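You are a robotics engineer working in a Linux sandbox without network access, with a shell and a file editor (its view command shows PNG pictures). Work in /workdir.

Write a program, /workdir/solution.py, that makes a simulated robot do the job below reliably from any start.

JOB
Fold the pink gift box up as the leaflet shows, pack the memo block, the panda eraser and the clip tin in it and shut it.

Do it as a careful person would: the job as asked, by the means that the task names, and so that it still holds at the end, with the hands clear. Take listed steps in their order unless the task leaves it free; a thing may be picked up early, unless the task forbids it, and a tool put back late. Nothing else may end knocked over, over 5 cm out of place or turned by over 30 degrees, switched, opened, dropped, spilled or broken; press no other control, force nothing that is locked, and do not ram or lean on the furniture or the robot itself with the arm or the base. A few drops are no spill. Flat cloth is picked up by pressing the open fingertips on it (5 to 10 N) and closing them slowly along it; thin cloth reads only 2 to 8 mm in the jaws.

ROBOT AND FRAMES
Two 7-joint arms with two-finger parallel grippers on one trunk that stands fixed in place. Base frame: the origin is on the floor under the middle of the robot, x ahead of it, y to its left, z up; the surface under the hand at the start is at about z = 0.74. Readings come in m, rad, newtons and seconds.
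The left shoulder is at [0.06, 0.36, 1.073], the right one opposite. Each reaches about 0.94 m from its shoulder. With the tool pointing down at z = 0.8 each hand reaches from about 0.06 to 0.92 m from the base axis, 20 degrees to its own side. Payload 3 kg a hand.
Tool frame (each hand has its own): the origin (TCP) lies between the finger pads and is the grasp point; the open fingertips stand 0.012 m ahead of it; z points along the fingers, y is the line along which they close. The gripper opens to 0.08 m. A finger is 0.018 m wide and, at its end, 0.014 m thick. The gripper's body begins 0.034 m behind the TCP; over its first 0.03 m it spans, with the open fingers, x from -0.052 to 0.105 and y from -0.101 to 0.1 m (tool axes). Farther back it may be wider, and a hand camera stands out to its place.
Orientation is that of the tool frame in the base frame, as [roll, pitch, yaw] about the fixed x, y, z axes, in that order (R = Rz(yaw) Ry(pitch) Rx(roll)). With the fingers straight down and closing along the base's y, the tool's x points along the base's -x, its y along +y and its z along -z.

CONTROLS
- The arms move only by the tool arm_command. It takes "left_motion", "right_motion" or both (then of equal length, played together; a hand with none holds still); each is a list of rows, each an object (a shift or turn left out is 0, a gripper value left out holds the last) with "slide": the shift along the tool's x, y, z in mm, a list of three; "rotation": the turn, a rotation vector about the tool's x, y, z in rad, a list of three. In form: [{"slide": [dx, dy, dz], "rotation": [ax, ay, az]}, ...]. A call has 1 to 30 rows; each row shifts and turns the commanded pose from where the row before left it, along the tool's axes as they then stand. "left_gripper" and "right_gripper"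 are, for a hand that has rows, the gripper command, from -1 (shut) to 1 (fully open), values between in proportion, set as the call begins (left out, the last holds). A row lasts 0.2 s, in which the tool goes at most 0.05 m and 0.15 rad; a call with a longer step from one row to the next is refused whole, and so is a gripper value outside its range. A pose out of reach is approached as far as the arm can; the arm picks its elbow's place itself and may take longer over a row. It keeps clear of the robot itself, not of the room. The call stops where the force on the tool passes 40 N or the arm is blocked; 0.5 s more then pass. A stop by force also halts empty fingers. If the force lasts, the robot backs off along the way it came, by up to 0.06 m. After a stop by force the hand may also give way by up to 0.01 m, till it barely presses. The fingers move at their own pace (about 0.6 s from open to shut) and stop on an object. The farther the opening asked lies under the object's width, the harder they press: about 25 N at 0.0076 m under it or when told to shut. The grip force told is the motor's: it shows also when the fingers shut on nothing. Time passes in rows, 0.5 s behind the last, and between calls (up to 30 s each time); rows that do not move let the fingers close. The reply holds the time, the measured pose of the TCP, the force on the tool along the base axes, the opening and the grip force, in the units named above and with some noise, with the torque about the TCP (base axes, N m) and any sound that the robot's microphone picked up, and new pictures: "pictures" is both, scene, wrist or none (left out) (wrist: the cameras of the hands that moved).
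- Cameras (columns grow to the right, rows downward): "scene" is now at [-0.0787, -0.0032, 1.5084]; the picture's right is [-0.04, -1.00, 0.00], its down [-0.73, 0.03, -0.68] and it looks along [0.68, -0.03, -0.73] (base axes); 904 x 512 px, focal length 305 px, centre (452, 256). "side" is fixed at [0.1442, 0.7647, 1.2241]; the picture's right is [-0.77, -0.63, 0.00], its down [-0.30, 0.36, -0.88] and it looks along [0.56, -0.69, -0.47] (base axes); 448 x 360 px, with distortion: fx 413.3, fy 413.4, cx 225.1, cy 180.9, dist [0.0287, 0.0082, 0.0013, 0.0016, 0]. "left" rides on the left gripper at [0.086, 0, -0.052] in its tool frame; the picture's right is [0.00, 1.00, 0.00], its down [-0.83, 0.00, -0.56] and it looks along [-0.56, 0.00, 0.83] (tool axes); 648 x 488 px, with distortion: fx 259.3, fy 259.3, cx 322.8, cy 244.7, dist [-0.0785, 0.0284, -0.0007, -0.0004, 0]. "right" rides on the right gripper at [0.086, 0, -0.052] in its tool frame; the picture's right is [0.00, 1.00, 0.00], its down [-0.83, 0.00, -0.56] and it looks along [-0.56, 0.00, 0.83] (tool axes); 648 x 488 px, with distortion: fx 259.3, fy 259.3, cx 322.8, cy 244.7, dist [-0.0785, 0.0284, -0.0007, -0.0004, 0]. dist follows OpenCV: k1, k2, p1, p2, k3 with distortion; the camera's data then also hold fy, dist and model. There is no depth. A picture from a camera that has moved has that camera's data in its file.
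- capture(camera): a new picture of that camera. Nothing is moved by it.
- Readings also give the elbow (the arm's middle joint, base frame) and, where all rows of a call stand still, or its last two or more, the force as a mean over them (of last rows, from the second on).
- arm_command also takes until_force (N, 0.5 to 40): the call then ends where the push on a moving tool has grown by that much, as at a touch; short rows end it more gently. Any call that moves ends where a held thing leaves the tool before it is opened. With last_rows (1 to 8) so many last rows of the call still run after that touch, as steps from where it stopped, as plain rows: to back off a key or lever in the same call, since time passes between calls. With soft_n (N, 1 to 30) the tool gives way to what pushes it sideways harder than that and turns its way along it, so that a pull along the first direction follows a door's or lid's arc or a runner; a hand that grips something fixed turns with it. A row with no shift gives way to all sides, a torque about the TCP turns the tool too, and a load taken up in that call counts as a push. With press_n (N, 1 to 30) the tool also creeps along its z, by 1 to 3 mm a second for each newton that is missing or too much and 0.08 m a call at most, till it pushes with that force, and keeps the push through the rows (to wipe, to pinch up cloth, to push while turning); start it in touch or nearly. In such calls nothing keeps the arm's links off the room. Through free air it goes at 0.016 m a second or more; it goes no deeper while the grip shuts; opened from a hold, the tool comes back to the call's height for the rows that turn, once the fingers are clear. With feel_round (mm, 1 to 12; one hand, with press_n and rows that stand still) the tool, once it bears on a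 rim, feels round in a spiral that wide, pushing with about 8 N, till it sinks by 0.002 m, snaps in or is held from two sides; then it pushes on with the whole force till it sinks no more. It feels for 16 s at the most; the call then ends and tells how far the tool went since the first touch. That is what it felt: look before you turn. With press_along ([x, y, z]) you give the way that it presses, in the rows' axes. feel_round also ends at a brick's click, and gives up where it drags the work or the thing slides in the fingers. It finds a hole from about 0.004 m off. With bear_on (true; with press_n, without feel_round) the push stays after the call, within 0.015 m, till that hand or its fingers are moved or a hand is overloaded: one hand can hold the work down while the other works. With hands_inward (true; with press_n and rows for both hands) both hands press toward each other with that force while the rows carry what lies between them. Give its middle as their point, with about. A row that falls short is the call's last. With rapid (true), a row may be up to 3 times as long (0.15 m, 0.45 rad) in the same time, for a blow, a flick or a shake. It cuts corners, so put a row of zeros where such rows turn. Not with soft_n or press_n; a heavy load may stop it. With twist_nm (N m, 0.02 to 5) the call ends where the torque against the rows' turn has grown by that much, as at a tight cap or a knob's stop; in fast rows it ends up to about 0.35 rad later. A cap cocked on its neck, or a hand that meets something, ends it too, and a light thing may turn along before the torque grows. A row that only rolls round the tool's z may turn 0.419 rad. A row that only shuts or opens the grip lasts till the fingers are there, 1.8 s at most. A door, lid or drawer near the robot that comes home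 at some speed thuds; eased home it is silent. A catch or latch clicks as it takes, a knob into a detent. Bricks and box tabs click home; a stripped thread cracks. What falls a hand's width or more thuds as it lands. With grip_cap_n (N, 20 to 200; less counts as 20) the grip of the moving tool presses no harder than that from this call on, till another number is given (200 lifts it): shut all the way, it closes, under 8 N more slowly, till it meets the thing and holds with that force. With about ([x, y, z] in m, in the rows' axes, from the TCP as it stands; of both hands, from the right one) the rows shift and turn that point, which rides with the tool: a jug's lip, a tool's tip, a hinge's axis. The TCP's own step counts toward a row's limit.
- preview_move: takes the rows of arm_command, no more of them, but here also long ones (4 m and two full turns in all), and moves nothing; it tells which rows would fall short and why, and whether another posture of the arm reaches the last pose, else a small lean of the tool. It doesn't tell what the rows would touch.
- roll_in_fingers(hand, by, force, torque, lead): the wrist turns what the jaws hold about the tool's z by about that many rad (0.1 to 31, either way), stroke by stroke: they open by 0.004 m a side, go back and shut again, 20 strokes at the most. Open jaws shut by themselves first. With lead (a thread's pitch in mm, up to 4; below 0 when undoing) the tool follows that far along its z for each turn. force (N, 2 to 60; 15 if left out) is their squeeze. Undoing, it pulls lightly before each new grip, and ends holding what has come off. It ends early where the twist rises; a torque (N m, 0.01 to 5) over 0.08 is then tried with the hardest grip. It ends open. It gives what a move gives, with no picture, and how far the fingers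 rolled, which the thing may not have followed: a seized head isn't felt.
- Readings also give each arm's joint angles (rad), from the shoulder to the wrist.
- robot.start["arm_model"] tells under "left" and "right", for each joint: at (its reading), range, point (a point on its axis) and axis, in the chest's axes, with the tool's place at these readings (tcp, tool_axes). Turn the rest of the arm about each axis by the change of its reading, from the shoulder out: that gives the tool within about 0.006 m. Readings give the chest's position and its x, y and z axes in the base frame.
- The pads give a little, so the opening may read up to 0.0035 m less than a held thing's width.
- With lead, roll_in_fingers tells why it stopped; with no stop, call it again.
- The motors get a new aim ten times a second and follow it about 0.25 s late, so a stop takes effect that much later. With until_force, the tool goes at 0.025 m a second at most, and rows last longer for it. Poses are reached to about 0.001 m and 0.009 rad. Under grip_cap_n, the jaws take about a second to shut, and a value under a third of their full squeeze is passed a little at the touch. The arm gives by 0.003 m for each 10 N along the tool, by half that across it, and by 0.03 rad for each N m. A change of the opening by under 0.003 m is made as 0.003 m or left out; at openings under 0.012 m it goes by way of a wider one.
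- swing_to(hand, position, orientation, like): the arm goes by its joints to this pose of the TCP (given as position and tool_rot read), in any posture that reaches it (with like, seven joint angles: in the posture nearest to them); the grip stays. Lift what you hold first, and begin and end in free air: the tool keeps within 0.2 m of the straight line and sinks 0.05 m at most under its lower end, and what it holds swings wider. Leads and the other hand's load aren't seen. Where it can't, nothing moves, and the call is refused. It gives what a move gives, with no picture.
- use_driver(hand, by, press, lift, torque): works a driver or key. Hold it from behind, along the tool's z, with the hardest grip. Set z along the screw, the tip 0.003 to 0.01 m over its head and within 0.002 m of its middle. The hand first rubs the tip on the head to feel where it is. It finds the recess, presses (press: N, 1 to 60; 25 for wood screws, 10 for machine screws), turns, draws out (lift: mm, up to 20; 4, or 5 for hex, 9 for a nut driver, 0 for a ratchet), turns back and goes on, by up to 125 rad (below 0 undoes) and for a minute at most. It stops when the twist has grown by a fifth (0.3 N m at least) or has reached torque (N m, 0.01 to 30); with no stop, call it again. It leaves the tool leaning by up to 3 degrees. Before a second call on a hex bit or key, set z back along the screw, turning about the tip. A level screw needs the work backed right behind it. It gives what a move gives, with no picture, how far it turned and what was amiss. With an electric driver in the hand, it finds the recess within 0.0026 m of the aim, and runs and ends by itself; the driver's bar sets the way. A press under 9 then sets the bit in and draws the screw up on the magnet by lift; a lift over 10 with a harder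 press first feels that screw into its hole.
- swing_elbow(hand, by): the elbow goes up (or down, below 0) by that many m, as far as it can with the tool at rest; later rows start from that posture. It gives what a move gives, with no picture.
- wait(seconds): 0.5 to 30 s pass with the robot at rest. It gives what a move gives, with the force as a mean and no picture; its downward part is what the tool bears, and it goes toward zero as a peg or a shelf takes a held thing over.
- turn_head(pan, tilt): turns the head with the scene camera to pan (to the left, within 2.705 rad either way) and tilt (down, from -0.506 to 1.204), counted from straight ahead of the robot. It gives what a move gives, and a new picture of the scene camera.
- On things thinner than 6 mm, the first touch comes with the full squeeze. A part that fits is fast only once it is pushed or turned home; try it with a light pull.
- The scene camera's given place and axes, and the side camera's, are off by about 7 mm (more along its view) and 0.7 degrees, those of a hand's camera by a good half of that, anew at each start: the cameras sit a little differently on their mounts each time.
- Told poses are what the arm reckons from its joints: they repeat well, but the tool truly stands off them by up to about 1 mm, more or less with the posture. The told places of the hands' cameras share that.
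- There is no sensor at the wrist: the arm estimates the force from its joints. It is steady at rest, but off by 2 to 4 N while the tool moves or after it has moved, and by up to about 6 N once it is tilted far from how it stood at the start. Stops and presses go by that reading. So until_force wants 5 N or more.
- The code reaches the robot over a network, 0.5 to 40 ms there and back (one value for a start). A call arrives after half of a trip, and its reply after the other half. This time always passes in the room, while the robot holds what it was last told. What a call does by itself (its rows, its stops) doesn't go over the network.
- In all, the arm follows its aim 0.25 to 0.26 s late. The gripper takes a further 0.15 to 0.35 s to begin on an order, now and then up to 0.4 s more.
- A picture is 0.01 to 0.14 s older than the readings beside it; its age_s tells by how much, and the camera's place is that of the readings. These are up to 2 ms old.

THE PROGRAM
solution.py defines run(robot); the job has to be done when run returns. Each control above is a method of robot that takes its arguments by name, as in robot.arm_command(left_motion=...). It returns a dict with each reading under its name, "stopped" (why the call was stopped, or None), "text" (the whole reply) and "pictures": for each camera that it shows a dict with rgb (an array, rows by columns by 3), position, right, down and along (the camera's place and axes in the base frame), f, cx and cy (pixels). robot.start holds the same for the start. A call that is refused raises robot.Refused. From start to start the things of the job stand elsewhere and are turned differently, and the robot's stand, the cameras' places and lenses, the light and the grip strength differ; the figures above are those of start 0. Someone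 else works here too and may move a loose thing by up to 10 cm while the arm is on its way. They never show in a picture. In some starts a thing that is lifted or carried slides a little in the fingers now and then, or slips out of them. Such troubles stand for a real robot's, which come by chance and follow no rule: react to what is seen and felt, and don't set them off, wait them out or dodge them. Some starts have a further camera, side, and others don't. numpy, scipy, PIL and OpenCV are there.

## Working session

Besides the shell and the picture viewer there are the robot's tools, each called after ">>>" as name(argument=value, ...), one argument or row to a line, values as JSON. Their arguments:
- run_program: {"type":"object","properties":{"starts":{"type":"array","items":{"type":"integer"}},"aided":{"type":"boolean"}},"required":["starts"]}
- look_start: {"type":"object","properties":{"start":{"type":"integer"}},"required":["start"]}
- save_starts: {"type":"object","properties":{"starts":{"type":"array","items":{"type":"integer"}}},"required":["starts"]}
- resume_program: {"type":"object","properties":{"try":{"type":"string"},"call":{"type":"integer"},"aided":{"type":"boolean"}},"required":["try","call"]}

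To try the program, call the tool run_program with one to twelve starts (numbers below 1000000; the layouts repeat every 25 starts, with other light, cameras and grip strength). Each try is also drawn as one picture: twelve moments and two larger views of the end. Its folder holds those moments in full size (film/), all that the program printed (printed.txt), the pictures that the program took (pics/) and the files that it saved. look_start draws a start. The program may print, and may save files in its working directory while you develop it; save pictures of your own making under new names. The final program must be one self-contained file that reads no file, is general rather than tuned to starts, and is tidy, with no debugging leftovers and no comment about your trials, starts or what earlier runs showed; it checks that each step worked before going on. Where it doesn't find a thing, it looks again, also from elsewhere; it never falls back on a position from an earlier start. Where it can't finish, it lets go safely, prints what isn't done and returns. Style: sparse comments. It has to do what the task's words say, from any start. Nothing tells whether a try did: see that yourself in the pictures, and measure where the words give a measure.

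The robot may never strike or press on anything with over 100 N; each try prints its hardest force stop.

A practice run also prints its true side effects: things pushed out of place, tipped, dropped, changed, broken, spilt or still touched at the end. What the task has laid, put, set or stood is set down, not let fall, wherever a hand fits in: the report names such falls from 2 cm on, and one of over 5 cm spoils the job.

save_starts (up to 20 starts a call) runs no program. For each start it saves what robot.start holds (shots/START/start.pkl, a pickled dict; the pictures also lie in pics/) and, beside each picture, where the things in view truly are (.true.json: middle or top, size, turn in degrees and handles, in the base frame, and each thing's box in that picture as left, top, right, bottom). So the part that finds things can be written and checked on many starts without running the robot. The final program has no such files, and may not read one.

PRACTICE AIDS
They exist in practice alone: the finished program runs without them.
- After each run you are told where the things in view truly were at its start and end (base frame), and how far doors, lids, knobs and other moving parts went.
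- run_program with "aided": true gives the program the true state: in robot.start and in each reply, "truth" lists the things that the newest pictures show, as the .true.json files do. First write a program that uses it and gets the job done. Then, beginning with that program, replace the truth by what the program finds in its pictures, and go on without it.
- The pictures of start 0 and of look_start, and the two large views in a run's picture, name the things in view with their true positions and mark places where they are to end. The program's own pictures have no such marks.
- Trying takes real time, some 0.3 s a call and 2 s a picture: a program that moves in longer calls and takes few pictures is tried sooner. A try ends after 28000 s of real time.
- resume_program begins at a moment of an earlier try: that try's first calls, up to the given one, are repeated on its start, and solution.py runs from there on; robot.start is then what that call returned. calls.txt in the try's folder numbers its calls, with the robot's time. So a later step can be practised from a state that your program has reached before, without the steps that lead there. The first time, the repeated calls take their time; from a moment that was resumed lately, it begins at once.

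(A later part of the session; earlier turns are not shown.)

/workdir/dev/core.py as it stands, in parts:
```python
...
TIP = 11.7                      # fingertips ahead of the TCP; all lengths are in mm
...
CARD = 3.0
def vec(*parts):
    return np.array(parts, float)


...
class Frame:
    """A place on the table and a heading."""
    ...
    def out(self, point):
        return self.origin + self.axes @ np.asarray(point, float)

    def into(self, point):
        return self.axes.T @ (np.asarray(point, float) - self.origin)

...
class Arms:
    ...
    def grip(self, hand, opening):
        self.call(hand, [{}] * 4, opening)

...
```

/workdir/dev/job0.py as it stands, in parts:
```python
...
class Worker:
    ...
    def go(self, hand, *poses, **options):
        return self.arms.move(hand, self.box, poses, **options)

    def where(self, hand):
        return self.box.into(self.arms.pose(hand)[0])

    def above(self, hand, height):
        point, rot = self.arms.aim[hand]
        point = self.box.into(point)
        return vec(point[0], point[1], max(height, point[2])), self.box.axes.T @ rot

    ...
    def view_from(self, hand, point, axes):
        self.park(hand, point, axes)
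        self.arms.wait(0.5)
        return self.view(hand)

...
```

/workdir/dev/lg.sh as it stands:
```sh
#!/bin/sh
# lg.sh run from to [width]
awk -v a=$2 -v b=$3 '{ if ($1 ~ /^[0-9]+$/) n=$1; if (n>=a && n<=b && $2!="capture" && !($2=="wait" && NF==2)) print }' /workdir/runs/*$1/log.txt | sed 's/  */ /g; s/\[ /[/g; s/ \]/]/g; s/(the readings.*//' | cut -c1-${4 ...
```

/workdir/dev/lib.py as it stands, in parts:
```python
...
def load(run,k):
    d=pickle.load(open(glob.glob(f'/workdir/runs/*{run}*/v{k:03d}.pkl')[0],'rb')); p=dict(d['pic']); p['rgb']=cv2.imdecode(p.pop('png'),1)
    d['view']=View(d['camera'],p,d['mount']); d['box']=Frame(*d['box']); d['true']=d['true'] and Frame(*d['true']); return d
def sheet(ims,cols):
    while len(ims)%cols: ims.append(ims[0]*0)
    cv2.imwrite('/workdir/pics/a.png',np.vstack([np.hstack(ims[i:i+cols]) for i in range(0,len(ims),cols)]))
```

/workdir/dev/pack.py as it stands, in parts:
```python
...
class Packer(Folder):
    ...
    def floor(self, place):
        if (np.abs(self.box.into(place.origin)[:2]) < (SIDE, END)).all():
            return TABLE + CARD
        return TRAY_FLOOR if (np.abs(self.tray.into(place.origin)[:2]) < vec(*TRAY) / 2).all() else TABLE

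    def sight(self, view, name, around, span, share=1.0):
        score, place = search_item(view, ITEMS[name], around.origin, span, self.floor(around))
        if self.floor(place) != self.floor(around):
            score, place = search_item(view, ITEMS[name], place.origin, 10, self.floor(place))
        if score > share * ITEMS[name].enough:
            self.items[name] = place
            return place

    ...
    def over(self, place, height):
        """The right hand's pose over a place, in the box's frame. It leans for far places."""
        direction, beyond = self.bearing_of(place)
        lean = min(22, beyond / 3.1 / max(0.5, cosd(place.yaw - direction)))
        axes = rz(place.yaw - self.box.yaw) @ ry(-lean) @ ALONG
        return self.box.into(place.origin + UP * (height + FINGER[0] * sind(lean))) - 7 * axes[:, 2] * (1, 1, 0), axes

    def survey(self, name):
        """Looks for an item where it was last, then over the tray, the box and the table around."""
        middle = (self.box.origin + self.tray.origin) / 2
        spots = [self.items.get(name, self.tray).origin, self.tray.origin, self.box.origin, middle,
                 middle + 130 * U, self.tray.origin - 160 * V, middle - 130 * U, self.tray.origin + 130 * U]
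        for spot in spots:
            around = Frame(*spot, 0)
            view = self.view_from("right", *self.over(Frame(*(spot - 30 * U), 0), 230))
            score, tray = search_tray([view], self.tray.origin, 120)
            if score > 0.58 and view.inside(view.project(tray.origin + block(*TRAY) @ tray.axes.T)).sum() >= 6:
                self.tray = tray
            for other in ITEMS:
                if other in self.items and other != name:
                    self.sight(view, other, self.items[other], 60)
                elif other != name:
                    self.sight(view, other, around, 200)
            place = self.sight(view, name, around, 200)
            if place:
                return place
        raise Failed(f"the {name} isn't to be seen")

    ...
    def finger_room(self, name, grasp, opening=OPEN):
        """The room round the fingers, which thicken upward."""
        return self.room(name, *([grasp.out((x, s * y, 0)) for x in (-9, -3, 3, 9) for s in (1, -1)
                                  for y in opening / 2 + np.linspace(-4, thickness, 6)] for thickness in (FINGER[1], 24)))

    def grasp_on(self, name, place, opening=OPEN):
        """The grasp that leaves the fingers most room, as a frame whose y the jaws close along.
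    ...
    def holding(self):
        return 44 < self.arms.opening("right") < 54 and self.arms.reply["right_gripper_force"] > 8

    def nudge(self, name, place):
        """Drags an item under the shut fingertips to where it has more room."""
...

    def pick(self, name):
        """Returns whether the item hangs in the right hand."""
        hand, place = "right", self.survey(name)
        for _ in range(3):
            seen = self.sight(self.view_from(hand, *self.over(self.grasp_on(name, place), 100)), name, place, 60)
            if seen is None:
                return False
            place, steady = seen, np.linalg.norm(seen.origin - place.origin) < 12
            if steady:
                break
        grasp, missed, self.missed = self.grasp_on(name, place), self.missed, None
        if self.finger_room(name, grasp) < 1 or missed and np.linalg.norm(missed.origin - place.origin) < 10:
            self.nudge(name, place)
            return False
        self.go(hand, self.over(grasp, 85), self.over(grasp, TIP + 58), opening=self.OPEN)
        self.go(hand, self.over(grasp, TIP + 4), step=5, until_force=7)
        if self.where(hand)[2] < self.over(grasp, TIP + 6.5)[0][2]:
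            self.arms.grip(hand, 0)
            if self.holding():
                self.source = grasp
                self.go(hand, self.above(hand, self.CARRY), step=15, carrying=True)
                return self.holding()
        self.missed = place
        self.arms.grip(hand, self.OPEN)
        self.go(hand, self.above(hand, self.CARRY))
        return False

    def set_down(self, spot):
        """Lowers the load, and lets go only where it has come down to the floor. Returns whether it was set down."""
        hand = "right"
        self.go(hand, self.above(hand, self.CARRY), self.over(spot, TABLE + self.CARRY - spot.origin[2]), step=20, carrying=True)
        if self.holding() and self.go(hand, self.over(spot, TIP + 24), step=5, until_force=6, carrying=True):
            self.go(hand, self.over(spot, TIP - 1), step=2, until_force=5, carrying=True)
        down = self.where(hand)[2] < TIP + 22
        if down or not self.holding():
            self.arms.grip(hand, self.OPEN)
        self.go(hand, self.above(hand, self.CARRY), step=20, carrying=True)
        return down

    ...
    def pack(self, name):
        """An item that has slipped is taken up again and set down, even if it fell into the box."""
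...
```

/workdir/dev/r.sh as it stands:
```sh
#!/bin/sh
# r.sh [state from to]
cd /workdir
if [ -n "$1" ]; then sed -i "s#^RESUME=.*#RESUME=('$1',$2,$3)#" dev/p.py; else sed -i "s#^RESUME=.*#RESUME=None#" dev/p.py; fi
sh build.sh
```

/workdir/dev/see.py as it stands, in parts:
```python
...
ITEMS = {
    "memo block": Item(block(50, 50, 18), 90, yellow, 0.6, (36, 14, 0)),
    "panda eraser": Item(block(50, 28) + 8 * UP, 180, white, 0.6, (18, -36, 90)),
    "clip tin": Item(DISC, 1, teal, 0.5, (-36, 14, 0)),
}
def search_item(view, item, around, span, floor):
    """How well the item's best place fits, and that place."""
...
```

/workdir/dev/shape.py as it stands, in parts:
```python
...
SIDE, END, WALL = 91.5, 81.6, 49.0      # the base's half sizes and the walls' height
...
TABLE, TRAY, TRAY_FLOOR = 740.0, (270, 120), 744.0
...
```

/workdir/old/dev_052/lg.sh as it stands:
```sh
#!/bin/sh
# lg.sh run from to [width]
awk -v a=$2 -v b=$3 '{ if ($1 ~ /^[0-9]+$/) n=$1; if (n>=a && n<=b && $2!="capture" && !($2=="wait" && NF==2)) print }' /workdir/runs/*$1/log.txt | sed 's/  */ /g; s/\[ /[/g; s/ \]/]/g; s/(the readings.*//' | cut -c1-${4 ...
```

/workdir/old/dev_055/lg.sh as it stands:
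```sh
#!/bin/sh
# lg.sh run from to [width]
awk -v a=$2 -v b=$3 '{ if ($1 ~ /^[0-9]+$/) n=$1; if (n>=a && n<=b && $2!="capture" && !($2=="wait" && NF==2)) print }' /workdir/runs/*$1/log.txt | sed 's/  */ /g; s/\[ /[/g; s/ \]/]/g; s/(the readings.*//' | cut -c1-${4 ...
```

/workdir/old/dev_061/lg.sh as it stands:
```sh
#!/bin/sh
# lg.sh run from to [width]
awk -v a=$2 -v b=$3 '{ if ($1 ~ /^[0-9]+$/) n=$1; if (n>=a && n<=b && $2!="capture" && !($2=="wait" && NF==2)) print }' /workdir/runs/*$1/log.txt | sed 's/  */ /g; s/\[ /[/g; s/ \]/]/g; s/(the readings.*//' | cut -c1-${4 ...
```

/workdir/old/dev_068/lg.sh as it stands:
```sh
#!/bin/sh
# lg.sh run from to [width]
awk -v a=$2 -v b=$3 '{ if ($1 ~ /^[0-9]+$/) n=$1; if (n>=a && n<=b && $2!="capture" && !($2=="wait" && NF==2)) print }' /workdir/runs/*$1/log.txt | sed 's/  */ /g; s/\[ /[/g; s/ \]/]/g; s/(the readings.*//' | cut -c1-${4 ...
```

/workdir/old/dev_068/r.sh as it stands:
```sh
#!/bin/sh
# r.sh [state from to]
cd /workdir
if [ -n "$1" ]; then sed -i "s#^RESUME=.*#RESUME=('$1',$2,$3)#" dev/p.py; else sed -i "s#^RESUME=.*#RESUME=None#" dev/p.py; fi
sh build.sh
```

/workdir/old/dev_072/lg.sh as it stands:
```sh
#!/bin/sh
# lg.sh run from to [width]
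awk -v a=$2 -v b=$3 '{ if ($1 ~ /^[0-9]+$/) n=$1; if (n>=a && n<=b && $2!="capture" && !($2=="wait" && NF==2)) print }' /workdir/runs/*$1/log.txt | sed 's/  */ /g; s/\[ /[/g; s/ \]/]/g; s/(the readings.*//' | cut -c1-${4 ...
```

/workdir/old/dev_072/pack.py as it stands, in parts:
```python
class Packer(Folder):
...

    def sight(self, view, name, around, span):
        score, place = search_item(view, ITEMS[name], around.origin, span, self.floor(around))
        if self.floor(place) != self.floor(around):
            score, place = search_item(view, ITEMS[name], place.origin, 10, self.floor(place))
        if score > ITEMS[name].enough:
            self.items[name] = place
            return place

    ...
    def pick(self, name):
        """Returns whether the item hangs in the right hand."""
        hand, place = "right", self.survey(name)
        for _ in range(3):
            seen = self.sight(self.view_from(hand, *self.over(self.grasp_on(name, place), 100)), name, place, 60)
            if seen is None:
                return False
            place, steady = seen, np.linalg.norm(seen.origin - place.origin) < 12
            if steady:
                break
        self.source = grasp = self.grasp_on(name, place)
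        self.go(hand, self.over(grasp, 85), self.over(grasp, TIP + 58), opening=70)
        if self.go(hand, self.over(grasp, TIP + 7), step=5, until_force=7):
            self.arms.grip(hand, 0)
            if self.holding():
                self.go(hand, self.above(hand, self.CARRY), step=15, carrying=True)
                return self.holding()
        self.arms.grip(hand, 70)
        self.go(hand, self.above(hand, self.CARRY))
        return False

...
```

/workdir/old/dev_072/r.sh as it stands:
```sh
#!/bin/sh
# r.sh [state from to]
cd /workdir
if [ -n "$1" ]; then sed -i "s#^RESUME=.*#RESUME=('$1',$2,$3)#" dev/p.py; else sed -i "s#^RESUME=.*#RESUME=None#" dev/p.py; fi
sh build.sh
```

View /workdir/pics/a.png

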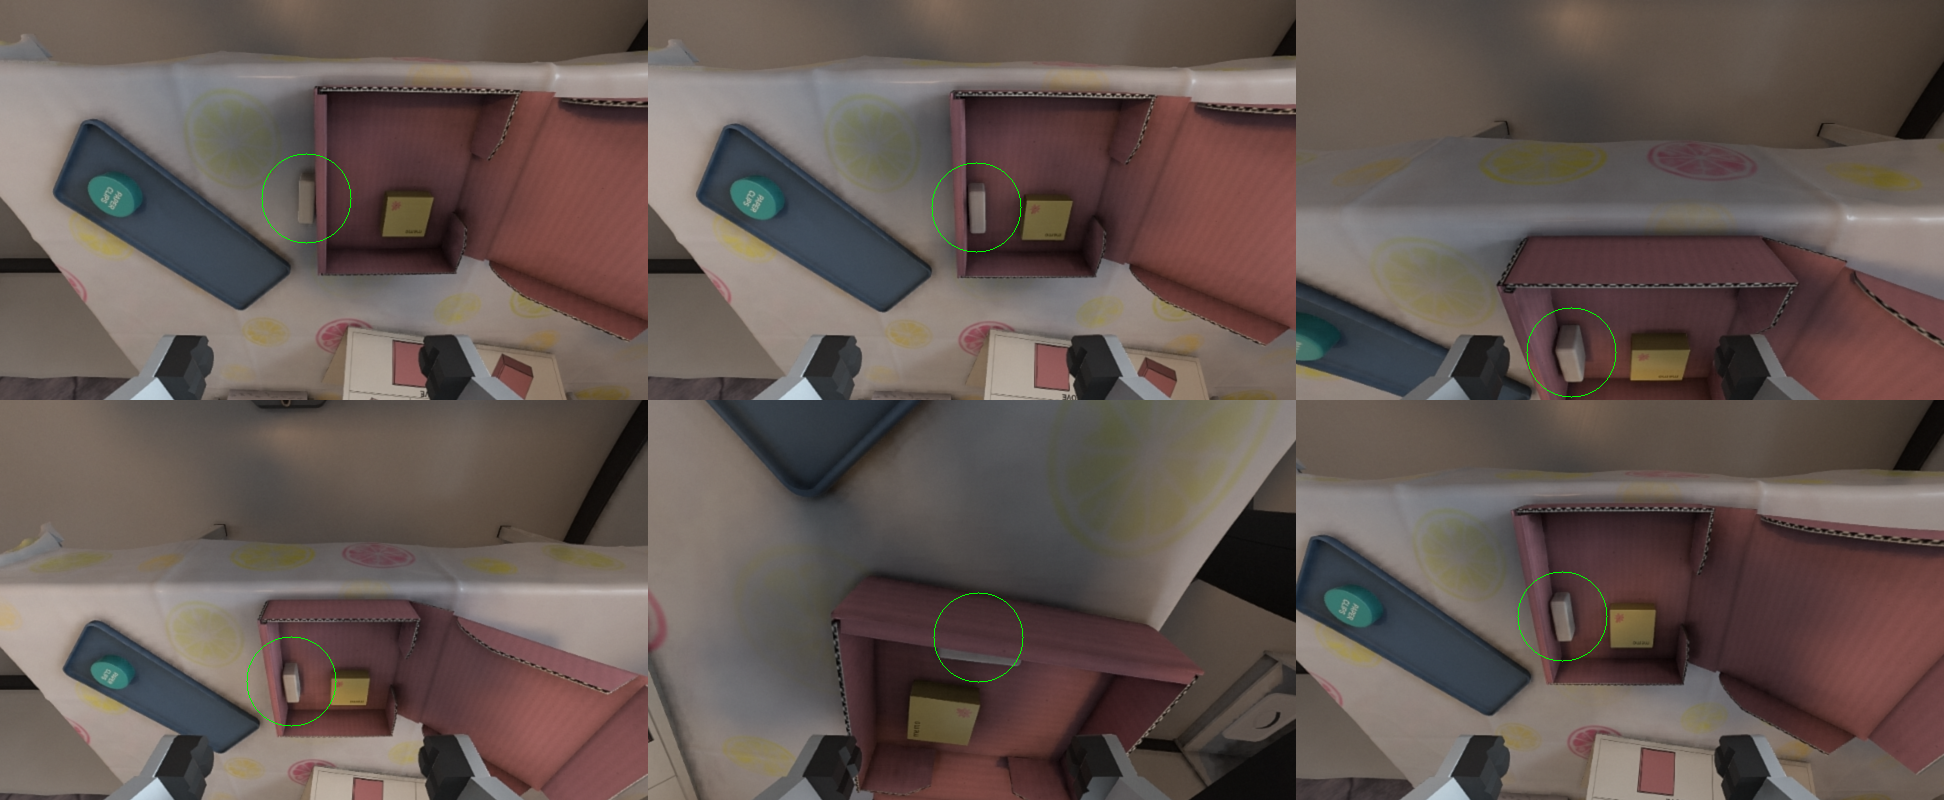

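```bash
cd /workdir; cat > dev/t30.py <<'E'
exec(open('/workdir/dev/lib.py').read())
from collections import defaultdict
R=defaultdict(list)
for f in sorted(glob.glob('/workdir/runs/06[89]*/v*.pkl')+glob.glob('/workdir/runs/07[45]*/v*.pkl')):
    d=pickle.load(open(f,'rb'))
    if d['camera']!='right' or d['stage'] not in('pack_all','pack','trial'): continue
    if '07'==f.split('/')[-2][:2] and int(f[-7:-4])%3: continue
    d=load(f.split('/')[-2],int(f[-7:-4])); b=d['box']
    for n,it in ITEMS.items():
        t=d['truth'].get(n)
        if not t: continue
        c=vec(*t['centre'])*1000; inb=(np.abs(b.into(c)[:2])<(SIDE+40,END+40)).all()
        s,p=search_item(d['view'],it,b.origin,70,743)
        if not (np.abs(b.into(p.origin)[:2])<(SIDE,END)).all(): continue
        R[n,'true' if np.linalg.norm(p.origin[:2]-c[:2])<25 else 'false'].append(round(s,2))
for k,v in R.items(): print(k,len(v),sorted(v)[:8],sorted(v)[-8:])
E
time python3 dev/t30.py
```

```text
('memo block', 'false') 38 [0.0, 0.0, 0.0, 0.0, 0.0, 0.0, 0.0, 0.0] [0.11, 0.11, 0.13, 0.13, 0.13, 0.13, 0.13, 0.13]
('panda eraser', 'false') 99 [0.0, 0.0, 0.0, 0.0, 0.0, 0.0, 0.0, 0.0] [0.17, 0.17, 0.17, 0.17, 0.17, 0.17, 0.18, 0.21]
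('clip tin', 'false') 91 [0.0, 0.0, 0.0, 0.0, 0.0, 0.0, 0.0, 0.0] [0.1, 0.1, 0.1, 0.1, 0.11, 0.11, 0.11, 0.11]
('memo block', 'true') 126 [0.1, 0.1, 0.11, 0.11, 0.17, 0.17, 0.24, 0.37] [0.92, 0.92, 0.92, 0.92, 0.92, 0.92, 0.93, 0.93]
('clip tin', 'true') 78 [0.1, 0.2, 0.24, 0.32, 0.41, 0.55, 0.73, 0.73] [0.94, 0.94, 0.95, 0.95, 0.95, 0.95, 0.96, 0.96]
('panda eraser', 'true') 65 [0.18, 0.2, 0.2, 0.2, 0.29, 0.3, 0.3, 0.55] [0.94, 0.94, 0.94, 0.94, 0.94, 0.94, 0.95, 0.95]
real	0m59.012s
user	0m56.844s
sys	0m1.665s
```

```bash
cd /workdir; python3 - <<'E'
p='/workdir/dev/pack.py'; s=open(p).read()
def sub(a,b):
    global s
    assert s.count(a)==1,a
    s=s.replace(a,b)
sub('''    def sight(self, view, name, around, span, share=1.0):
''','''    def sight(self, view, name, around, span):
''')
sub('''        if score > share * ITEMS[name].enough:
''','''        enough = 0.36 if self.floor(place) == TABLE + CARD else ITEMS[name].enough      # nothing in the box resembles an item
        if score > enough and place.origin[0] > self.edge + 12:
''')
sub('''            place = self.sight(view, name, around, 200)
''','''            place = self.sight(view, name, around, 50) or self.sight(view, name, around, 200)
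''')
sub('''            seen = self.sight(self.view_from(hand, *self.over(self.grasp_on(name, place), 100)), name, place, 60)
''','''            grasp = self.grasp_on(name, place)
            ahead = 0 if self.floor(place) == TRAY_FLOOR else 60      # steeply enough to see past the box's walls
            view = self.view_from(hand, *self.over(Frame(*grasp.out(ahead * U), grasp.yaw), 100 + ahead / 3))
            seen = self.sight(view, name, place, 60)
''')
open(p,'w').write(s)
E
sh dev/r.sh 072_start300009/state426.pkl 18 25
```

```text
(no output)
```

>>> resume_program(
  try="072_start300009",
  call=426,
  aided=true,
)

```text
start 300009: the program ran to its end; ended at 1089 s after 188 calls; force stops 1, the hardest at 40 N; side effects: panda eraser was let fall 4 cm into its place; picture: runs/076_start300009/film.png
truly, at the start (base frame, m): pink gift box middle [0.707, 0.237, 0.741], turned -5.0 degrees; memo block middle [0.682, -0.129, 0.753], turned -43.0 degrees; pink gift box inside top [0.707, 0.238, 0.743], turned -5.0 degrees; panda eraser middle [0.74, -0.073, 0.752], turned -52.0 degrees; clip tin middle [0.619, -0.19, 0.753], turned -46.0 degrees; pink gift box left side middle [0.591, 0.246, 0.741], turned to 0.0 degrees (shut 90.0, open 0.0); pink gift box left back ear middle [0.6, 0.352, 0.741], turned to 0.0 degrees (shut 90.0, open 0.0); blue present tray middle [0.676, -0.134, 0.746], turned -136.0 degrees; pink gift box left front ear middle [0.582, 0.139, 0.741], turned to -0.0 degrees (shut 90.0, open 0.0); pink gift box left lid wing middle [0.619, 0.455, 0.741], turned to 0.0 degrees (shut 90.0, open 0.0); pink gift box back wall middle [0.715, 0.342, 0.741], turned to -0.0 degrees (shut 90.0, open 0.0); pink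 gift box lid middle [0.724, 0.443, 0.741], turned to 0.0 degrees (shut 90.0, open 0.0); pink gift box front wall middle [0.698, 0.131, 0.741], turned to -0.0 degrees (shut 90.0, open 0.0); pink gift box wall top middle [0.696, 0.103, 0.741], turned to -0.0 degrees (shut 90.0, open 0.0); pink gift box inner wall middle [0.693, 0.076, 0.741], turned to -0.0 degrees (shut 90.0, open 0.0); pink gift box right side middle [0.822, 0.227, 0.741], turned to 0.0 degrees (shut 90.0, open 0.0)
truly, at the end (base frame, m): pink gift box middle [0.61, 0.119, 0.741], turned 0.0 degrees; memo block middle [0.645, 0.137, 0.752], turned -90.0 degrees; pink gift box inside top [0.61, 0.121, 0.743], turned 0.0 degrees; panda eraser middle [0.62, -0.172, 0.77], turned 90.0 degrees; clip tin middle [0.619, -0.189, 0.753], turned -46.0 degrees; pink gift box lid flap middle [0.61, 0.352, 0.894], turned to 50.8 degrees (shut 90.0, open 0.0); pink gift box lid middle [0.61, 0.297, 0.821], turned to 9.0 degrees (shut 90.0, open 0.0); pink gift box right lid wing middle [0.697, 0.287, 0.837], turned to 89.1 degrees (shut 90.0, open 0.0); pink gift box left lid wing middle [0.523, 0.287, 0.837], turned to 90.2 degrees (shut 90.0, open 0.0); blue present tray middle [0.676, -0.134, 0.746], turned -136.0 degrees; pink gift box wall top middle [0.61, 0.041, 0.791], turned to 80.1 degrees (shut 90.0, open 0.0); pink gift box front wall middle [0.61, 0.037, 0.766], turned to 89.5 degrees (shut 90.0, open 0.0); pink gift box inner wall middle [0.61, 0.045, 0.768], turned to 98.9 degrees (shut 90.0, open 0.0); pink gift box left front ear middle [0.547, 0.041, 0.767], turned to 89.6 degrees (shut 90.0, open 0.0); pink gift box right front ear middle [0.672, 0.041, 0.767], turned to 89.6 degrees (shut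 90.0, open 0.0); pink gift box back wall middle [0.61, 0.221, 0.755], turned to 34.1 degrees (shut 90.0, open 0.0)
truly, parts that move: pink gift box left side turns from 90 (shut) to 0 (open) degrees: 0 at the start, 0 to 88.7 on the way, 88.7 at the end; pink gift box left back ear turns from 90 (shut) to 0 (open) degrees: 0 at the start, 0 to 91 on the way, 91 at the end; pink gift box left front ear turns from 90 (shut) to 0 (open) degrees: -0 at the start, -0 to 89.6 on the way, 89.6 at the end; pink gift box left lid wing turns from 90 (shut) to 0 (open) degrees: 0 at the start, 0 to 90.2 on the way, 90.2 at the end; pink gift box back wall turns from 90 (shut) to 0 (open) degrees: -0 at the start, -0 to 34.3 on the way, 34.1 at the end; pink gift box lid turns from 90 (shut) to 0 (open) degrees: 0 at the start, 0 to 9.1 on the way, 9 at the end; pink gift box front wall turns from 90 (shut) to 0 (open) degrees: -0 at the start, -0 to 89.5 on the way, 89.5 at the end; pink gift box wall top turns from 90 (shut) to 0 (open) degrees: -0 at the start, -0 to 80.1 on the way, 80.1 at the end
TRIAL panda eraser ('box', 10, -72, 70, 83) calls 426 465 tray [0.676, -0.134, 0.746] -136.0
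NUDGE panda eraser [619.5 -12.8] call 489
HARD at call 492
RETREAT Stuck('stopped in row 13 (right hand): the force on the tool passed its limit at 40 N (the call 492
TRIAL panda eraser ('box', 10, -82, 0, 83) calls 465 518 tray [0.676, -0.134, 0.746] -136.0
FAILED in trial the panda eraser isn't in the box call 614
```

```bash
cd /workdir; sh dev/lg.sh 076_start300009 440 560 150 | grep -v '^FIT\|memo block\|clip tin' | sed 's/|o[0-9]* \[[-0-9 ]*\] -*[0-9]*//' ; grep "^492" runs/076*/log.txt
```

```text
440 r [11.1 -71.2 84.] F [1 -1 -2] w48/22N  ls=89 rbe=91 lbe=91 eraser@[622 48 816] t0 
441 r [11.1 -71.1 83.8] F [1 -1 -1] w70  eraser@[633 80 751] t180 
443 r [11.1 -71.2 83.8] F [1 -2 -1] w70  
445 r [-18. -70. 230.3] F [1 -1 -2] w80  
ITEM v5 panda eraser [631.5 80.9] true [633. 80.] z751 tilt 180 dyaw 0
GRASP yaw 96 room 6.7 tray [674. -133.] 43
448 r [14.8 21.7 124.1] F [1 -1 -1] w80  
ITEM v6 panda eraser [631.5 79.9] true [633. 80.] z751 tilt 180 dyaw -1
GRASP yaw 95 room 6.8 tray [674. -133.] 43
451 r [21.3 -39.2 73.7] F [1 0 -1] w63  
452 r [21.9 -38.7 19.6] F [0 -1 0] w63  
453 r [21.9 -38.6 19.6] F [0 -1 0] w48/22N  block@[647 137 752] t0 
454 r [21.6 -38.8 82.7] F [0 -1 -2] w48/22N  eraser@[633 80 815] t180 
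455 l [0.5 239.5 300.3] F [1 -1 0] w80  
458 r [18.8 -35.5 83.3] F [0 -1 -1] w48/22N  
459 r [18.9 -35.2 39.2] F [0 0 -1] w48/22N  eraser@[630 84 771] t180 
460 r [19.8 -35. 19.6] e[1.8 1. 5.9] F [0 -1 1] w48/22N  eraser@[631 84 752] t180 TOUCH
461 r [19.7 -35. 19.6] F [0 -1 0] w63  
462 r [19.1 -35.5 82.2] F [0 -1 -2] w63  
463 r [-12.1 -36.7 232.7] F [0 -1 -1] w80  
ITEM v8 panda eraser [629.3 85.1] true [631. 84.] z751 tilt 180 dyaw -1
TRIAL panda eraser ('box', 10, -72, 70, 83) calls 426 465 tray [0.676, -0.134, 0.746] -136.0
DONE trial edge 508.0 goal [611. 119.] tray 2.9510007055875462
STAGE trial ('panda eraser', 'box', 10, -82, 0, 83) call 465 t=902
466 r [-12.7 -35.5 229.6] F [0 -1 0] w80  
ITEM v9 panda eraser [629.8 85.1] true [631. 84.] z751 tilt 180 dyaw 0
GRASP yaw 91 room 9.4 tray [674. -133.] 43
469 r [17.2 24.9 123.3] F [0 -2 -1] w80  
ITEM v10 panda eraser [629.8 84.1] true [631. 84.] z751 tilt 180 dyaw -1
GRASP yaw 90 room 9.5 tray [674. -133.] 43
472 r [18.6 -36.7 72.1] e[0.1 -0.7 -1.6] F [1 0 -2] w63  
473 r [18.4 -36. 18.7] F [-1 0 0] w63  
474 r [17.6 -36.1 19.] F [-1 -1 0] w48/22N  eraser@[629 84 752] t180 
475 r [17.3 -36.6 82.] F [1 -1 -3] w48/23N  eraser@[629 84 815] t180 
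476 l [0.7 239. 300.4] F [1 -2 0] w80  
479 r [9.2 -82.4 82.1] F [1 0 -1] w48/22N  eraser@[620 38 815] t179 
480 r [9.2 -82.4 82.1] F [1 0 -1] w70  eraser@[620 -14 748] t0 
482 r [9.2 -82.4 82.1] F [1 1 -1] w70  
484 r [-21.2 -83.4 229.3] F [1 -2 -2] w80  
ITEM v13 panda eraser [619. -12.8] true [620. -14.] z748 tilt 0 dyaw 1
GRASP yaw 1 room -3.9 tray [674. -133.] 43
487 r [68.5 -132.7 122.6] F [0 0 -1] w80  
ITEM v14 panda eraser [619.5 -12.8] true [620. -14.] z748 tilt 0 dyaw 0
GRASP yaw 0 room -3.8 tray [674. -133.] 43
NUDGE panda eraser [619.5 -12.8] call 489
GRASP yaw 30 room 26.8 tray [674. -133.] 43
490 r [6. -136. 98.8] F [0 -1 -1] w44  
491 r [5.9 -136.1 29.1] e[-0.4 -0.4 5.4] F [1 -1 -1] w0/31N  TOUCH
HARD at call 492
492 r [-13.1 -153.6 29.1] e[3.6 5.1 0.] F [0 0 0] w0  eraser@[606 -26 748] t0 stopped in row 13 (right hand): the force on the tool pas
RETREAT Stuck('stopped in row 13 (right hand): the force on the tool passed its limit at 40 N (the call 492
493 l [0.7 239.1 300.2] F [0 1 1] w80  
494 r [-12.6 -152.8 53.4] e[0.5 0.8 24.3] F [-1 0 -1] w0  
495 r [-13.1 -153.1 149.7] F [1 -2 -2] w0  
496 l [0.8 239.1 300.2] F [0 1 1] w80  
497 r [-13. -152.9 149.9] F [1 -2 -1] w0  
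498 r [-21.2 -133.2 230.3] F [1 -2 -1] w80  
ITEM v15 panda eraser [605.5 -25.8] true [606. -26.] z748 tilt 0 dyaw 1
GRASP yaw 1 room 6.6 tray [675.5 -131.5] 43
501 r [54.5 -145.8 123.8] F [1 -1 -1] w80  
ITEM v16 panda eraser [605.5 -25.3] true [606. -26.] z748 tilt 0 dyaw 0
GRASP yaw 0 room 6.3 tray [675.5 -131.5] 43
504 r [-5.4 -146.2 74.5] F [0 0 -1] w63  
505 r [-4.9 -145.8 20.] F [1 0 -1] w63  
506 r [-5. -145.9 20.] F [1 0 -1] w48/22N  
507 r [-4.7 -146.1 83.4] F [1 -1 -2] w48/22N  eraser@[607 -26 812] t0 
508 l [0.8 239.1 300.2] F [-1 1 1] w80  
511 r [18.2 -36.6 84.] F [0 -1 -1] w48/22N  eraser@[628 84 811] t1 
512 r [17.4 -36.7 39.] F [0 -1 -2] w48/22N  eraser@[628 84 766] t1 
513 r [17.9 -36.5 24.7] e[-0.1 -0.5 11.] F [1 -1 -1] w48/21N  eraser@[628 84 752] t1 TOUCH
514 r [17.9 -36.5 24.7] F [1 -1 -1] w63  eraser@[628 84 751] t0 
515 r [18.1 -36.7 82.3] F [-1 -1 -2] w63  
516 r [-11. -35.3 232.9] F [1 -1 -2] w80  
ITEM v18 panda eraser [627.3 84.9] true [628. 84.] z751 tilt 0 dyaw -1
TRIAL panda eraser ('box', 10, -82, 0, 83) calls 465 518 tray [0.676, -0.134, 0.746] -136.0
DONE trial edge 508.0 goal [611. 119.] tray 2.9510007055875462
519 r [-12.6 -34.4 229.2] F [0 0 -1] w80  
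ITEM v19 panda eraser [627.3 84.9] true [628. 84.] z751 tilt 0 dyaw -1
GRASP yaw 89 room 10.8 tray [674.5 -133.] 43
522 r [18.3 25.6 123.2] F [1 -1 -1] w80  
ITEM v20 panda eraser [626.8 84.4] true [628. 84.] z751 tilt 0 dyaw 0
GRASP yaw 90 room 11.5 tray [674.5 -133.] 43
525 r [17.2 -35.3 72.7] F [0 -1 -2] w63  
526 r [16.6 -35.5 18.7] F [2 -1 0] w63  
527 r [16.6 -35.7 18.7] F [1 -1 0] w48/22N  block@[645 137 752] t0 
528 r [17.3 -35.7 82.1] F [1 0 -1] w48/22N  eraser@[628 84 815] t0 
529 l [0.9 239.5 300.2] F [-1 0 1] w80  
532 r [11.8 -293. 82.9] F [1 -1 -1] w48/23N  eraser@[620 -173 816] t1 
533 r [11.8 -292.9 82.9] F [1 -1 -1] w70  eraser@[620 -172 770] t0 
535 r [11.8 -292.9 82.9] F [1 -1 -1] w70  
537 r [-17.2 -292.8 230.1] F [1 -1 -1] w80  
ITEM v23 panda eraser [627.2 -172.] true [620. -172.] z770 tilt 0 dyaw -4
GRASP yaw -4 room -16.0 tray [676. -133.] 43
540 r [20. -292. 103.2] F [0 -1 0] w80  
ITEM v24 panda eraser None true [620. -172.] z770 tilt 0 None
543 r [-9.6 -292.1 229.3] F [1 -2 -1] w80  
ITEM v25 panda eraser [625.7 -171.5] true [620. -172.] z770 tilt 0 dyaw 0
GRASP yaw 0 room -16.0 tray [675. -133.] 43
546 r [19.2 -291.9 104.] F [1 0 -1] w80  
ITEM v26 panda eraser None true [620. -172.] z770 tilt 0 None
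549 r [-10.6 -291.7 229.4] e[1.6 0.3 -0.6] F [2 -1 -2] w80  
ITEM v27 panda eraser [626.7 -171.5] true [620. -172.] z770 tilt 0 dyaw 0
GRASP yaw 0 room -16.2 tray [675. -133.] 43
552 r [19.3 -292.1 103.5] F [1 -2 -1] w80  
ITEM v28 panda eraser None true [620. -172.] z770 tilt 0 None
555 r [-10.1 -291.4 229.8] F [1 0 -1] w80  
ITEM v29 panda eraser [626.2 -171.5] true [620. -172.] z770 tilt 0 dyaw 0
GRASP yaw 0 room -16.1 tray [675. -133.] 43
558 r [19. -291.7 103.8] F [0 -1 -1] w80  
ITEM v30 panda eraser None true [620. -172.] z770 tilt 0 None
492 r [ -13.1 -153.6   29.1] e[3.6 5.1 0. ]  F [0 0 0] w0 |o1 [ 1 -1  1] -0   eraser@[606 -26 748] t0 stopped in row 13 (right hand): the force on the tool passed its limit at 40 N (the readings are from after the stop); the commanded pose is now the measured one
```

```bash
cd /workdir; python3 - <<'E'
p='/workdir/dev/pack.py'; s=open(p).read()
def sub(a,b):
    global s
    assert s.count(a)==1,a
    s=s.replace(a,b)
sub("self.sight(view, name, around, 50) or self.sight(view, name, around, 200)","self.sight(view, name, around, 200) or self.sight(view, name, around, 50)")
a=s.index('    def pick'); b=s.index('    def set_down')
s=s[:a]+'''    def close_look(self, name, place):
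        """The item's place as seen from just over it, or None."""
        for _ in range(3):
            grasp = self.grasp_on(name, place)
            ahead = 0 if self.floor(place) == TRAY_FLOOR else 60      # steeply enough to see past the box's walls
            view = self.view_from("right", *self.over(Frame(*grasp.out(ahead * U), grasp.yaw), 100 + ahead / 3))
            before, place = place, self.sight(view, name, place, 60)
            if place is None or np.linalg.norm(place.origin - before.origin) < 12:
                break
        return place

    def pick(self, name):
        """Returns whether the item hangs in the right hand. One that is hemmed in or was missed before is nudged."""
        hand, rough = "right", self.survey(name)
        seen = self.close_look(name, rough)
        place = seen or rough
        grasp = self.grasp_on(name, place)
        again = self.missed and np.linalg.norm(self.missed.origin - place.origin) < 12
        if again or seen and self.finger_room(name, grasp) < 1:
            self.missed = None
            self.nudge(name, place)
            return False
        self.missed = place
        if not seen:
            return False
        self.go(hand, self.above(hand, 0), self.over(grasp, 85), self.over(grasp, TIP + 58), opening=self.OPEN)
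        self.go(hand, self.over(grasp, TIP + 4), step=5, until_force=7)
        if self.where(hand)[2] < self.over(grasp, TIP + 6.5)[0][2]:
            self.arms.grip(hand, 0)
        if self.holding():
            self.source, self.missed = grasp, None
        else:
            self.arms.grip(hand, self.OPEN)
        self.go(hand, self.above(hand, self.CARRY), step=15, carrying=True)
        return self.holding()

'''.replace("self.above(hand, 0), ","")+s[b:]
open(p,'w').write(s)
E
sh dev/r.sh 072_start300009/state426.pkl 20 25
```

```text
(no output)
```

>>> resume_program(
  try="072_start300009",
  call=426,
  aided=true,
)

```text
start 300009: the program ran to its end; ended at 1067 s after 141 calls; force stops 0; side effects: gift tray was pushed out of place; picture: runs/077_start300009/film.png
truly, at the start (base frame, m): pink gift box middle [0.707, 0.237, 0.741], turned -5.0 degrees; memo block middle [0.682, -0.129, 0.753], turned -43.0 degrees; pink gift box inside top [0.707, 0.238, 0.743], turned -5.0 degrees; panda eraser middle [0.74, -0.073, 0.752], turned -52.0 degrees; clip tin middle [0.619, -0.19, 0.753], turned -46.0 degrees; pink gift box left side middle [0.591, 0.246, 0.741], turned to 0.0 degrees (shut 90.0, open 0.0); pink gift box left back ear middle [0.6, 0.352, 0.741], turned to 0.0 degrees (shut 90.0, open 0.0); blue present tray middle [0.676, -0.134, 0.746], turned -136.0 degrees; pink gift box left front ear middle [0.582, 0.139, 0.741], turned to -0.0 degrees (shut 90.0, open 0.0); pink gift box left lid wing middle [0.619, 0.455, 0.741], turned to 0.0 degrees (shut 90.0, open 0.0); pink gift box back wall middle [0.715, 0.342, 0.741], turned to -0.0 degrees (shut 90.0, open 0.0); pink gift box lid middle [0.724, 0.443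, 0.741], turned to 0.0 degrees (shut 90.0, open 0.0); pink gift box front wall middle [0.698, 0.131, 0.741], turned to -0.0 degrees (shut 90.0, open 0.0); pink gift box wall top middle [0.696, 0.103, 0.741], turned to -0.0 degrees (shut 90.0, open 0.0); pink gift box inner wall middle [0.693, 0.076, 0.741], turned to -0.0 degrees (shut 90.0, open 0.0); pink gift box right side middle [0.822, 0.227, 0.741], turned to 0.0 degrees (shut 90.0, open 0.0)
truly, at the end (base frame, m): pink gift box middle [0.611, 0.119, 0.741], turned 0.0 degrees; memo block middle [0.646, 0.136, 0.752], turned -90.0 degrees; pink gift box inside top [0.611, 0.12, 0.743], turned 0.0 degrees; panda eraser middle [0.699, -0.118, 0.752], turned -96.0 degrees; clip tin middle [0.692, -0.166, 0.753], turned -49.0 degrees; pink gift box lid flap middle [0.61, 0.35, 0.894], turned to 50.8 degrees (shut 90.0, open 0.0); pink gift box lid middle [0.61, 0.296, 0.822], turned to 9.1 degrees (shut 90.0, open 0.0); pink gift box right lid wing middle [0.698, 0.286, 0.838], turned to 89.1 degrees (shut 90.0, open 0.0); pink gift box left lid wing middle [0.523, 0.285, 0.838], turned to 90.2 degrees (shut 90.0, open 0.0); pink gift box wall top middle [0.611, 0.04, 0.791], turned to 80.1 degrees (shut 90.0, open 0.0); blue present tray middle [0.738, -0.103, 0.746], turned -137.0 degrees; pink gift box front wall middle [0.611, 0.037, 0.766], turned to 89.5 degrees (shut 90.0, open 0.0); pink gift box right front ear middle [0.674, 0.04, 0.767], turned to 89.6 degrees (shut 90.0, open 0.0); pink gift box inner wall middle [0.611, 0.044, 0.768], turned to 98.9 degrees (shut 90.0, open 0.0); pink gift box left front ear middle [0.549, 0.04, 0.767], turned to 89.6 degrees (shut 90.0, open 0.0); pink gift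 box back wall middle [0.611, 0.221, 0.755], turned to 34.3 degrees (shut 90.0, open 0.0)
truly, parts that move: pink gift box left side turns from 90 (shut) to 0 (open) degrees: 0 at the start, 0 to 88.7 on the way, 88.7 at the end; pink gift box left back ear turns from 90 (shut) to 0 (open) degrees: 0 at the start, 0 to 91 on the way, 91 at the end; pink gift box left front ear turns from 90 (shut) to 0 (open) degrees: -0 at the start, -0 to 89.6 on the way, 89.6 at the end; pink gift box left lid wing turns from 90 (shut) to 0 (open) degrees: 0 at the start, 0 to 90.2 on the way, 90.2 at the end; pink gift box back wall turns from 90 (shut) to 0 (open) degrees: -0 at the start, -0 to 34.3 on the way, 34.3 at the end; pink gift box lid turns from 90 (shut) to 0 (open) degrees: 0 at the start, 0 to 9.1 on the way, 9.1 at the end; pink gift box front wall turns from 90 (shut) to 0 (open) degrees: -0 at the start, -0 to 89.5 on the way, 89.5 at the end; pink gift box wall top turns from 90 (shut) to 0 (open) degrees: -0 at the start, -0 to 80.1 on the way, 80.1 at the end
NUDGE panda eraser [ 625.2 -166.9] call 456
NUDGE panda eraser [ 624.7 -161.4] call 473
NUDGE panda eraser [ 617.2 -160.9] call 484
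NUDGE panda eraser [ 618.7 -160.4] call 495
NUDGE panda eraser [ 622.7 -158.4] call 506
NUDGE panda eraser [ 625.2 -155.9] call 517
NUDGE panda eraser [ 648.2 -142.9] call 531
NUDGE panda eraser [ 655.7 -137.4] call 545
NUDGE panda eraser [ 674.7 -126.9] call 559
FAILED in trial the panda eraser isn't in the box call 567
```

```bash
cd /workdir; sh dev/lg.sh 077_start300009 440 570 190 | grep -v '^FIT\|memo block' | sed 's/|o[0-9]* \[[-0-9 ]*\] -*[0-9]*//' | grep -v "^[0-9]* r .* w80 *$" | head -120; python3 - <<'E'
exec(open('/workdir/dev/lib.py').read())
ims=[load('077_start300009',k)['view'].picture['rgb'][:400,:,::-1] for k in (5,6,9,10,16,17)]
sheet(ims,3)
E
```

```text
440 r [7.8 -291.1 83.5] F [1 0 -2] w48/22N  eraser@[619 -171 816] t1 
441 r [8.7 -290.8 83.5] e[1.5 0.6 0.5] F [1 0 -2] w70  eraser@[620 -168 770] t0 
443 r [8.7 -290.8 83.4] e[1.5 0.6 0.4] F [1 0 -1] w70  
ITEM v5 clip tin [617.5 -191.] true [619. -190.] z753 tilt 0 dyaw -41
ITEM v5 panda eraser [627.2 -167.4] true [620. -168.] z770 tilt 0 dyaw -3
GRASP yaw 0 room -20.3 tray [676.5 -133.] 43
ITEM v6 panda eraser None true [620. -168.] z770 tilt 0 None
GRASP yaw 0 room -20.3 tray [676.5 -133.] 43
ITEM v7 clip tin [617.5 -191.5] true [619. -190.] z753 tilt 0 dyaw 43
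ITEM v7 panda eraser [625.2 -166.9] true [620. -168.] z770 tilt 0 dyaw -3
GRASP yaw 0 room -21.1 tray [676.5 -133.] 43
ITEM v8 panda eraser None true [620. -168.] z770 tilt 0 None
GRASP yaw 0 room -21.1 tray [676.5 -133.] 43
NUDGE panda eraser [625.2 -166.9] call 456
GRASP yaw 70 room -3.7 tray [676.5 -133.] 43
457 r [17.8 -282.3 98.9] e[1.6 1. -0.1] F [1 -1 -1] w8  
458 r [17.8 -282.5 51.] e[1.6 0.8 27.3] F [1 -1 0] w0  TOUCH
459 r [33.2 -255. 26.9] e[-0.6 -0.2 -24.1] F [0 1 1] w0  eraser@[621 -162 771] t54 tin@[619 -194 753] t0 
460 r [32.9 -254.3 51.5] F [1 0 -1] w0  eraser@[617 -164 767] t42 
461 r [34.1 -255. 83.3] F [1 0 -1] w0  
ITEM v9 clip tin [618. -195.5] true [618. -194.] z753 tilt 0 dyaw -40
ITEM v9 panda eraser [618.2 -163.9] true [617. -164.] z767 tilt 42 dyaw 11
GRASP yaw 13 room -22.6 tray [676.5 -133.] 43
ITEM v10 panda eraser None true [617. -164.] z767 tilt 42 None
GRASP yaw 13 room -22.6 tray [676.5 -133.] 43
ITEM v11 clip tin [618. -195.5] true [618. -194.] z753 tilt 0 dyaw -45
ITEM v11 panda eraser [621.7 -163.4] true [617. -164.] z767 tilt 42 dyaw 29
GRASP yaw 31 room -13.4 tray [675.5 -133.] 43
ITEM v12 panda eraser [624.7 -161.4] true [617. -164.] z767 tilt 42 dyaw -39
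GRASP yaw 53 room -1.7 tray [675.5 -133.] 43
NUDGE panda eraser [624.7 -161.4] call 473
GRASP yaw 70 room 4.6 tray [675.5 -133.] 43
474 r [17. -277.4 98.5] F [1 0 -1] w38  
475 r [17.3 -278.4 52.8] e[0.8 0.1 29.1] F [2 0 -3] w0  eraser@[616 -162 766] t38 TOUCH
476 r [38.3 -255. 33.4] e[-1.6 0.8 -19.4] F [-1 1 2] w0  eraser@[623 -151 771] t60 tin@[618 -196 753] t0 
477 r [38.5 -256.2 57.4] e[-1.4 -0.4 4.6] F [1 -1 -2] w0  eraser@[617 -161 765] t32 
478 r [39.8 -255.7 83.3] F [1 0 -1] w0  
ITEM v13 clip tin [618.5 -199.] true [618. -197.] z753 tilt 0 dyaw -40
ITEM v13 panda eraser [619.2 -160.4] true [617. -161.] z765 tilt 32 dyaw 8
GRASP yaw -8 room -22.6 tray [677. -134.5] 43
ITEM v14 panda eraser [617.2 -160.9] true [617. -161.] z765 tilt 32 dyaw 5
GRASP yaw -11 room -23.3 tray [677. -134.5] 43
NUDGE panda eraser [617.2 -160.9] call 484
GRASP yaw 90 room 7.5 tray [677. -134.5] 43
485 r [10.2 -277.4 100.3] F [0 0 -1] w0  
486 r [9.2 -278. 49.1] e[0.2 -0. 25.4] F [1 -2 -1] w0  eraser@[617 -162 764] t28 TOUCH
487 r [30.7 -255.1 35.3] e[-1.1 0.3 -13.8] F [-1 -2 4] w0  eraser@[619 -160 765] t33 
488 r [31.1 -255.3 58.6] e[-0.7 0.1 9.5] F [1 0 0] w0  eraser@[619 -161 764] t30 
489 r [31.9 -256. 83.3] F [0 -1 -2] w0  
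ITEM v15 clip tin [620. -200.] true [620. -198.] z753 tilt 0 dyaw -45
ITEM v15 panda eraser [619.7 -160.4] true [619. -161.] z764 tilt 30 dyaw 5
GRASP yaw -8 room -21.3 tray [677.5 -134.5] 43
ITEM v16 panda eraser [618.7 -160.4] true [619. -161.] z764 tilt 30 dyaw 5
GRASP yaw -8 room -21.9 tray [677.5 -134.5] 43
NUDGE panda eraser [618.7 -160.4] call 495
GRASP yaw 80 room 8.0 tray [677.5 -134.5] 43
496 r [11.5 -279. 99.] F [0 -1 0] w0  
497 r [11.3 -278.2 49.2] e[0.1 0.1 25.5] F [0 0 0] w0  TOUCH
498 r [39. -262.4 38.3] e[-0. -0.2 -10.9] F [0 -2 4] w0  eraser@[623 -159 763] t28 tin@[622 -198 753] t0 
499 r [38.8 -262.6 62.3] e[-0.2 -0.4 13.1] F [0 0 -2] w0  
500 r [39. -262.3 82.5] F [0 1 -2] w0  
ITEM v17 clip tin [622.5 -199.5] true [622. -198.] z753 tilt 0 dyaw -39
ITEM v17 panda eraser [624.2 -157.9] true [623. -159.] z763 tilt 28 dyaw 6
GRASP yaw -3 room -21.8 tray [679. -133.] 43
ITEM v18 panda eraser [622.7 -158.4] true [623. -159.] z763 tilt 28 dyaw 3
GRASP yaw -6 room -23.0 tray [679. -133.] 43
NUDGE panda eraser [622.7 -158.4] call 506
GRASP yaw 70 room 8.4 tray [679. -133.] 43
507 r [15.1 -276.8 98.6] F [1 -1 -2] w3  
508 r [15.8 -276.4 48.8] e[0.6 -0.1 25.1] F [0 0 0] w0/32N  TOUCH
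509 r [42.7 -260.4 37.3] e[-0.8 0. -11.5] F [-2 -3 6] w0/32N  eraser@[626 -157 762] t26 
510 r [43. -260.2 60.1] e[-0.5 0.2 11.3] F [1 -1 -1] w0/32N  
511 r [43.6 -260.1 83.3] F [1 -1 -3] w0/32N  
ITEM v19 clip tin [622.5 -199.5] true [622. -198.] z753 tilt 0 dyaw -45
ITEM v19 panda eraser [626.7 -156.4] true [626. -157.] z763 tilt 26 dyaw 6
GRASP yaw -4 room -21.8 tray [679. -133.] 43
ITEM v20 panda eraser [625.2 -155.9] true [626. -157.] z763 tilt 26 dyaw 3
GRASP yaw -7 room -22.8 tray [679. -133.] 43
NUDGE panda eraser [625.2 -155.9] call 517
GRASP yaw 0 room 7.9 tray [679. -133.] 43
518 r [17.7 -274.7 99.5] F [1 -1 -1] w56  
519 r [17.6 -274. 49.9] e[-0.1 -0.2 26.2] F [1 0 0] w0  TOUCH
520 r [45.4 -259.2 45.7] e[0.1 -1.2 -4.2] F [-1 -3 6] w0  eraser@[650 -143 761] t21 tin@[643 -192 753] t0 
521 r [45.4 -258.3 67.9] e[0.1 -0.3 18.] F [1 0 -1] w0  eraser@[649 -144 761] t21 
522 r [45. -258.3 82.9] F [1 -1 -1] w0  
ITEM v21 clip tin [643.5 -192.5] true [643. -192.] z753 tilt 0 dyaw -38
ITEM v21 panda eraser [648.7 -142.4] true [649. -144.] z761 tilt 21 dyaw 4
ITEM v22 clip tin [643.5 -193.] true [643. -192.] z753 tilt 0 dyaw -44
ITEM v22 panda eraser [649.2 -142.9] true [649. -144.] z761 tilt 21 dyaw 2
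GRASP yaw -2 room -18.9 tray [690. -127.5] 43
ITEM v23 panda eraser [648.2 -142.9] true [649. -144.] z761 tilt 21 dyaw 0
GRASP yaw -4 room -18.7 tray [690. -127.5] 43
NUDGE panda eraser [648.2 -142.9] call 531
GRASP yaw 20 room 12.3 tray [690. -127.5] 43
532 r [40.3 -261. 99.6] F [0 -1 0] w44  
533 r [40.6 -260.5 47.5] e[-0.1 0.3 23.8] F [0 0 0] w0  eraser@[650 -143 761] t21 TOUCH
534 r [67.3 -246.3 32.8] e[-1. -1.7 -14.7] F [-2 -5 9] w0  eraser@[659 -139 752] t0 tin@[652 -188 753] t0 
535 r [67.5 -245.4 54.4] e[-0.8 -0.8 6.9] F [-1 0 -1] w0  
536 r [68.5 -244.4 83.] F [1 -1 -1] w0  
ITEM v24 clip tin [652. -188.5] true [651. -188.] z753 tilt 0 dyaw -45
ITEM v24 panda eraser [656.2 -137.9] true [658. -139.] z752 tilt 0 dyaw 1
ITEM v25 clip tin [652. -188.] true [651. -188.] z753 tilt 0 dyaw -43
ITEM v25 panda eraser [656.2 -137.4] true [658. -139.] z752 tilt 0 dyaw 1
GRASP yaw -5 room -17.9 tray [698. -123.5] 43
ITEM v26 panda eraser [655.7 -137.4] true [658. -139.] z752 tilt 0 dyaw 3
GRASP yaw -3 room -18.3 tray [698. -123.5] 43
NUDGE panda eraser [655.7 -137.4] call 545
GRASP yaw 20 room 12.6 tray [698. -123.5] 43
546 r [49.6 -255.5 99.2] F [1 -1 -2] w44  
547 r [49. -255.9 33.1] e[0.8 -0.6 9.4] F [1 -1 0] w0  TOUCH
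548 r [76.5 -240.3 33.] F [-1 -4 5] w0  eraser@[678 -129 752] t0 tin@[671 -177 753] t0 
549 r [76.2 -239.5 54.9] e[-0.6 0.5 21.8] F [1 0 -2] w0  
550 r [77. -239.9 83.5] F [-1 -1 -3] w0  
ITEM v27 clip tin [671.5 -177.5] true [671. -177.] z753 tilt 0 dyaw -40
ITEM v27 panda eraser [675.7 -127.4] true [678. -129.] z752 tilt 0 dyaw 2
ITEM v28 clip tin [671.5 -178.] true [671. -177.] z753 tilt 0 dyaw -43
ITEM v28 panda eraser [676.2 -127.4] true [678. -129.] z752 tilt 0 dyaw 1
GRASP yaw -5 room -17.9 tray [718. -113.] 43
ITEM v29 panda eraser [674.7 -126.9] true [678. -129.] z752 tilt 0 dyaw 5
GRASP yaw -1 room -18.1 tray [718. -113.] 43
```

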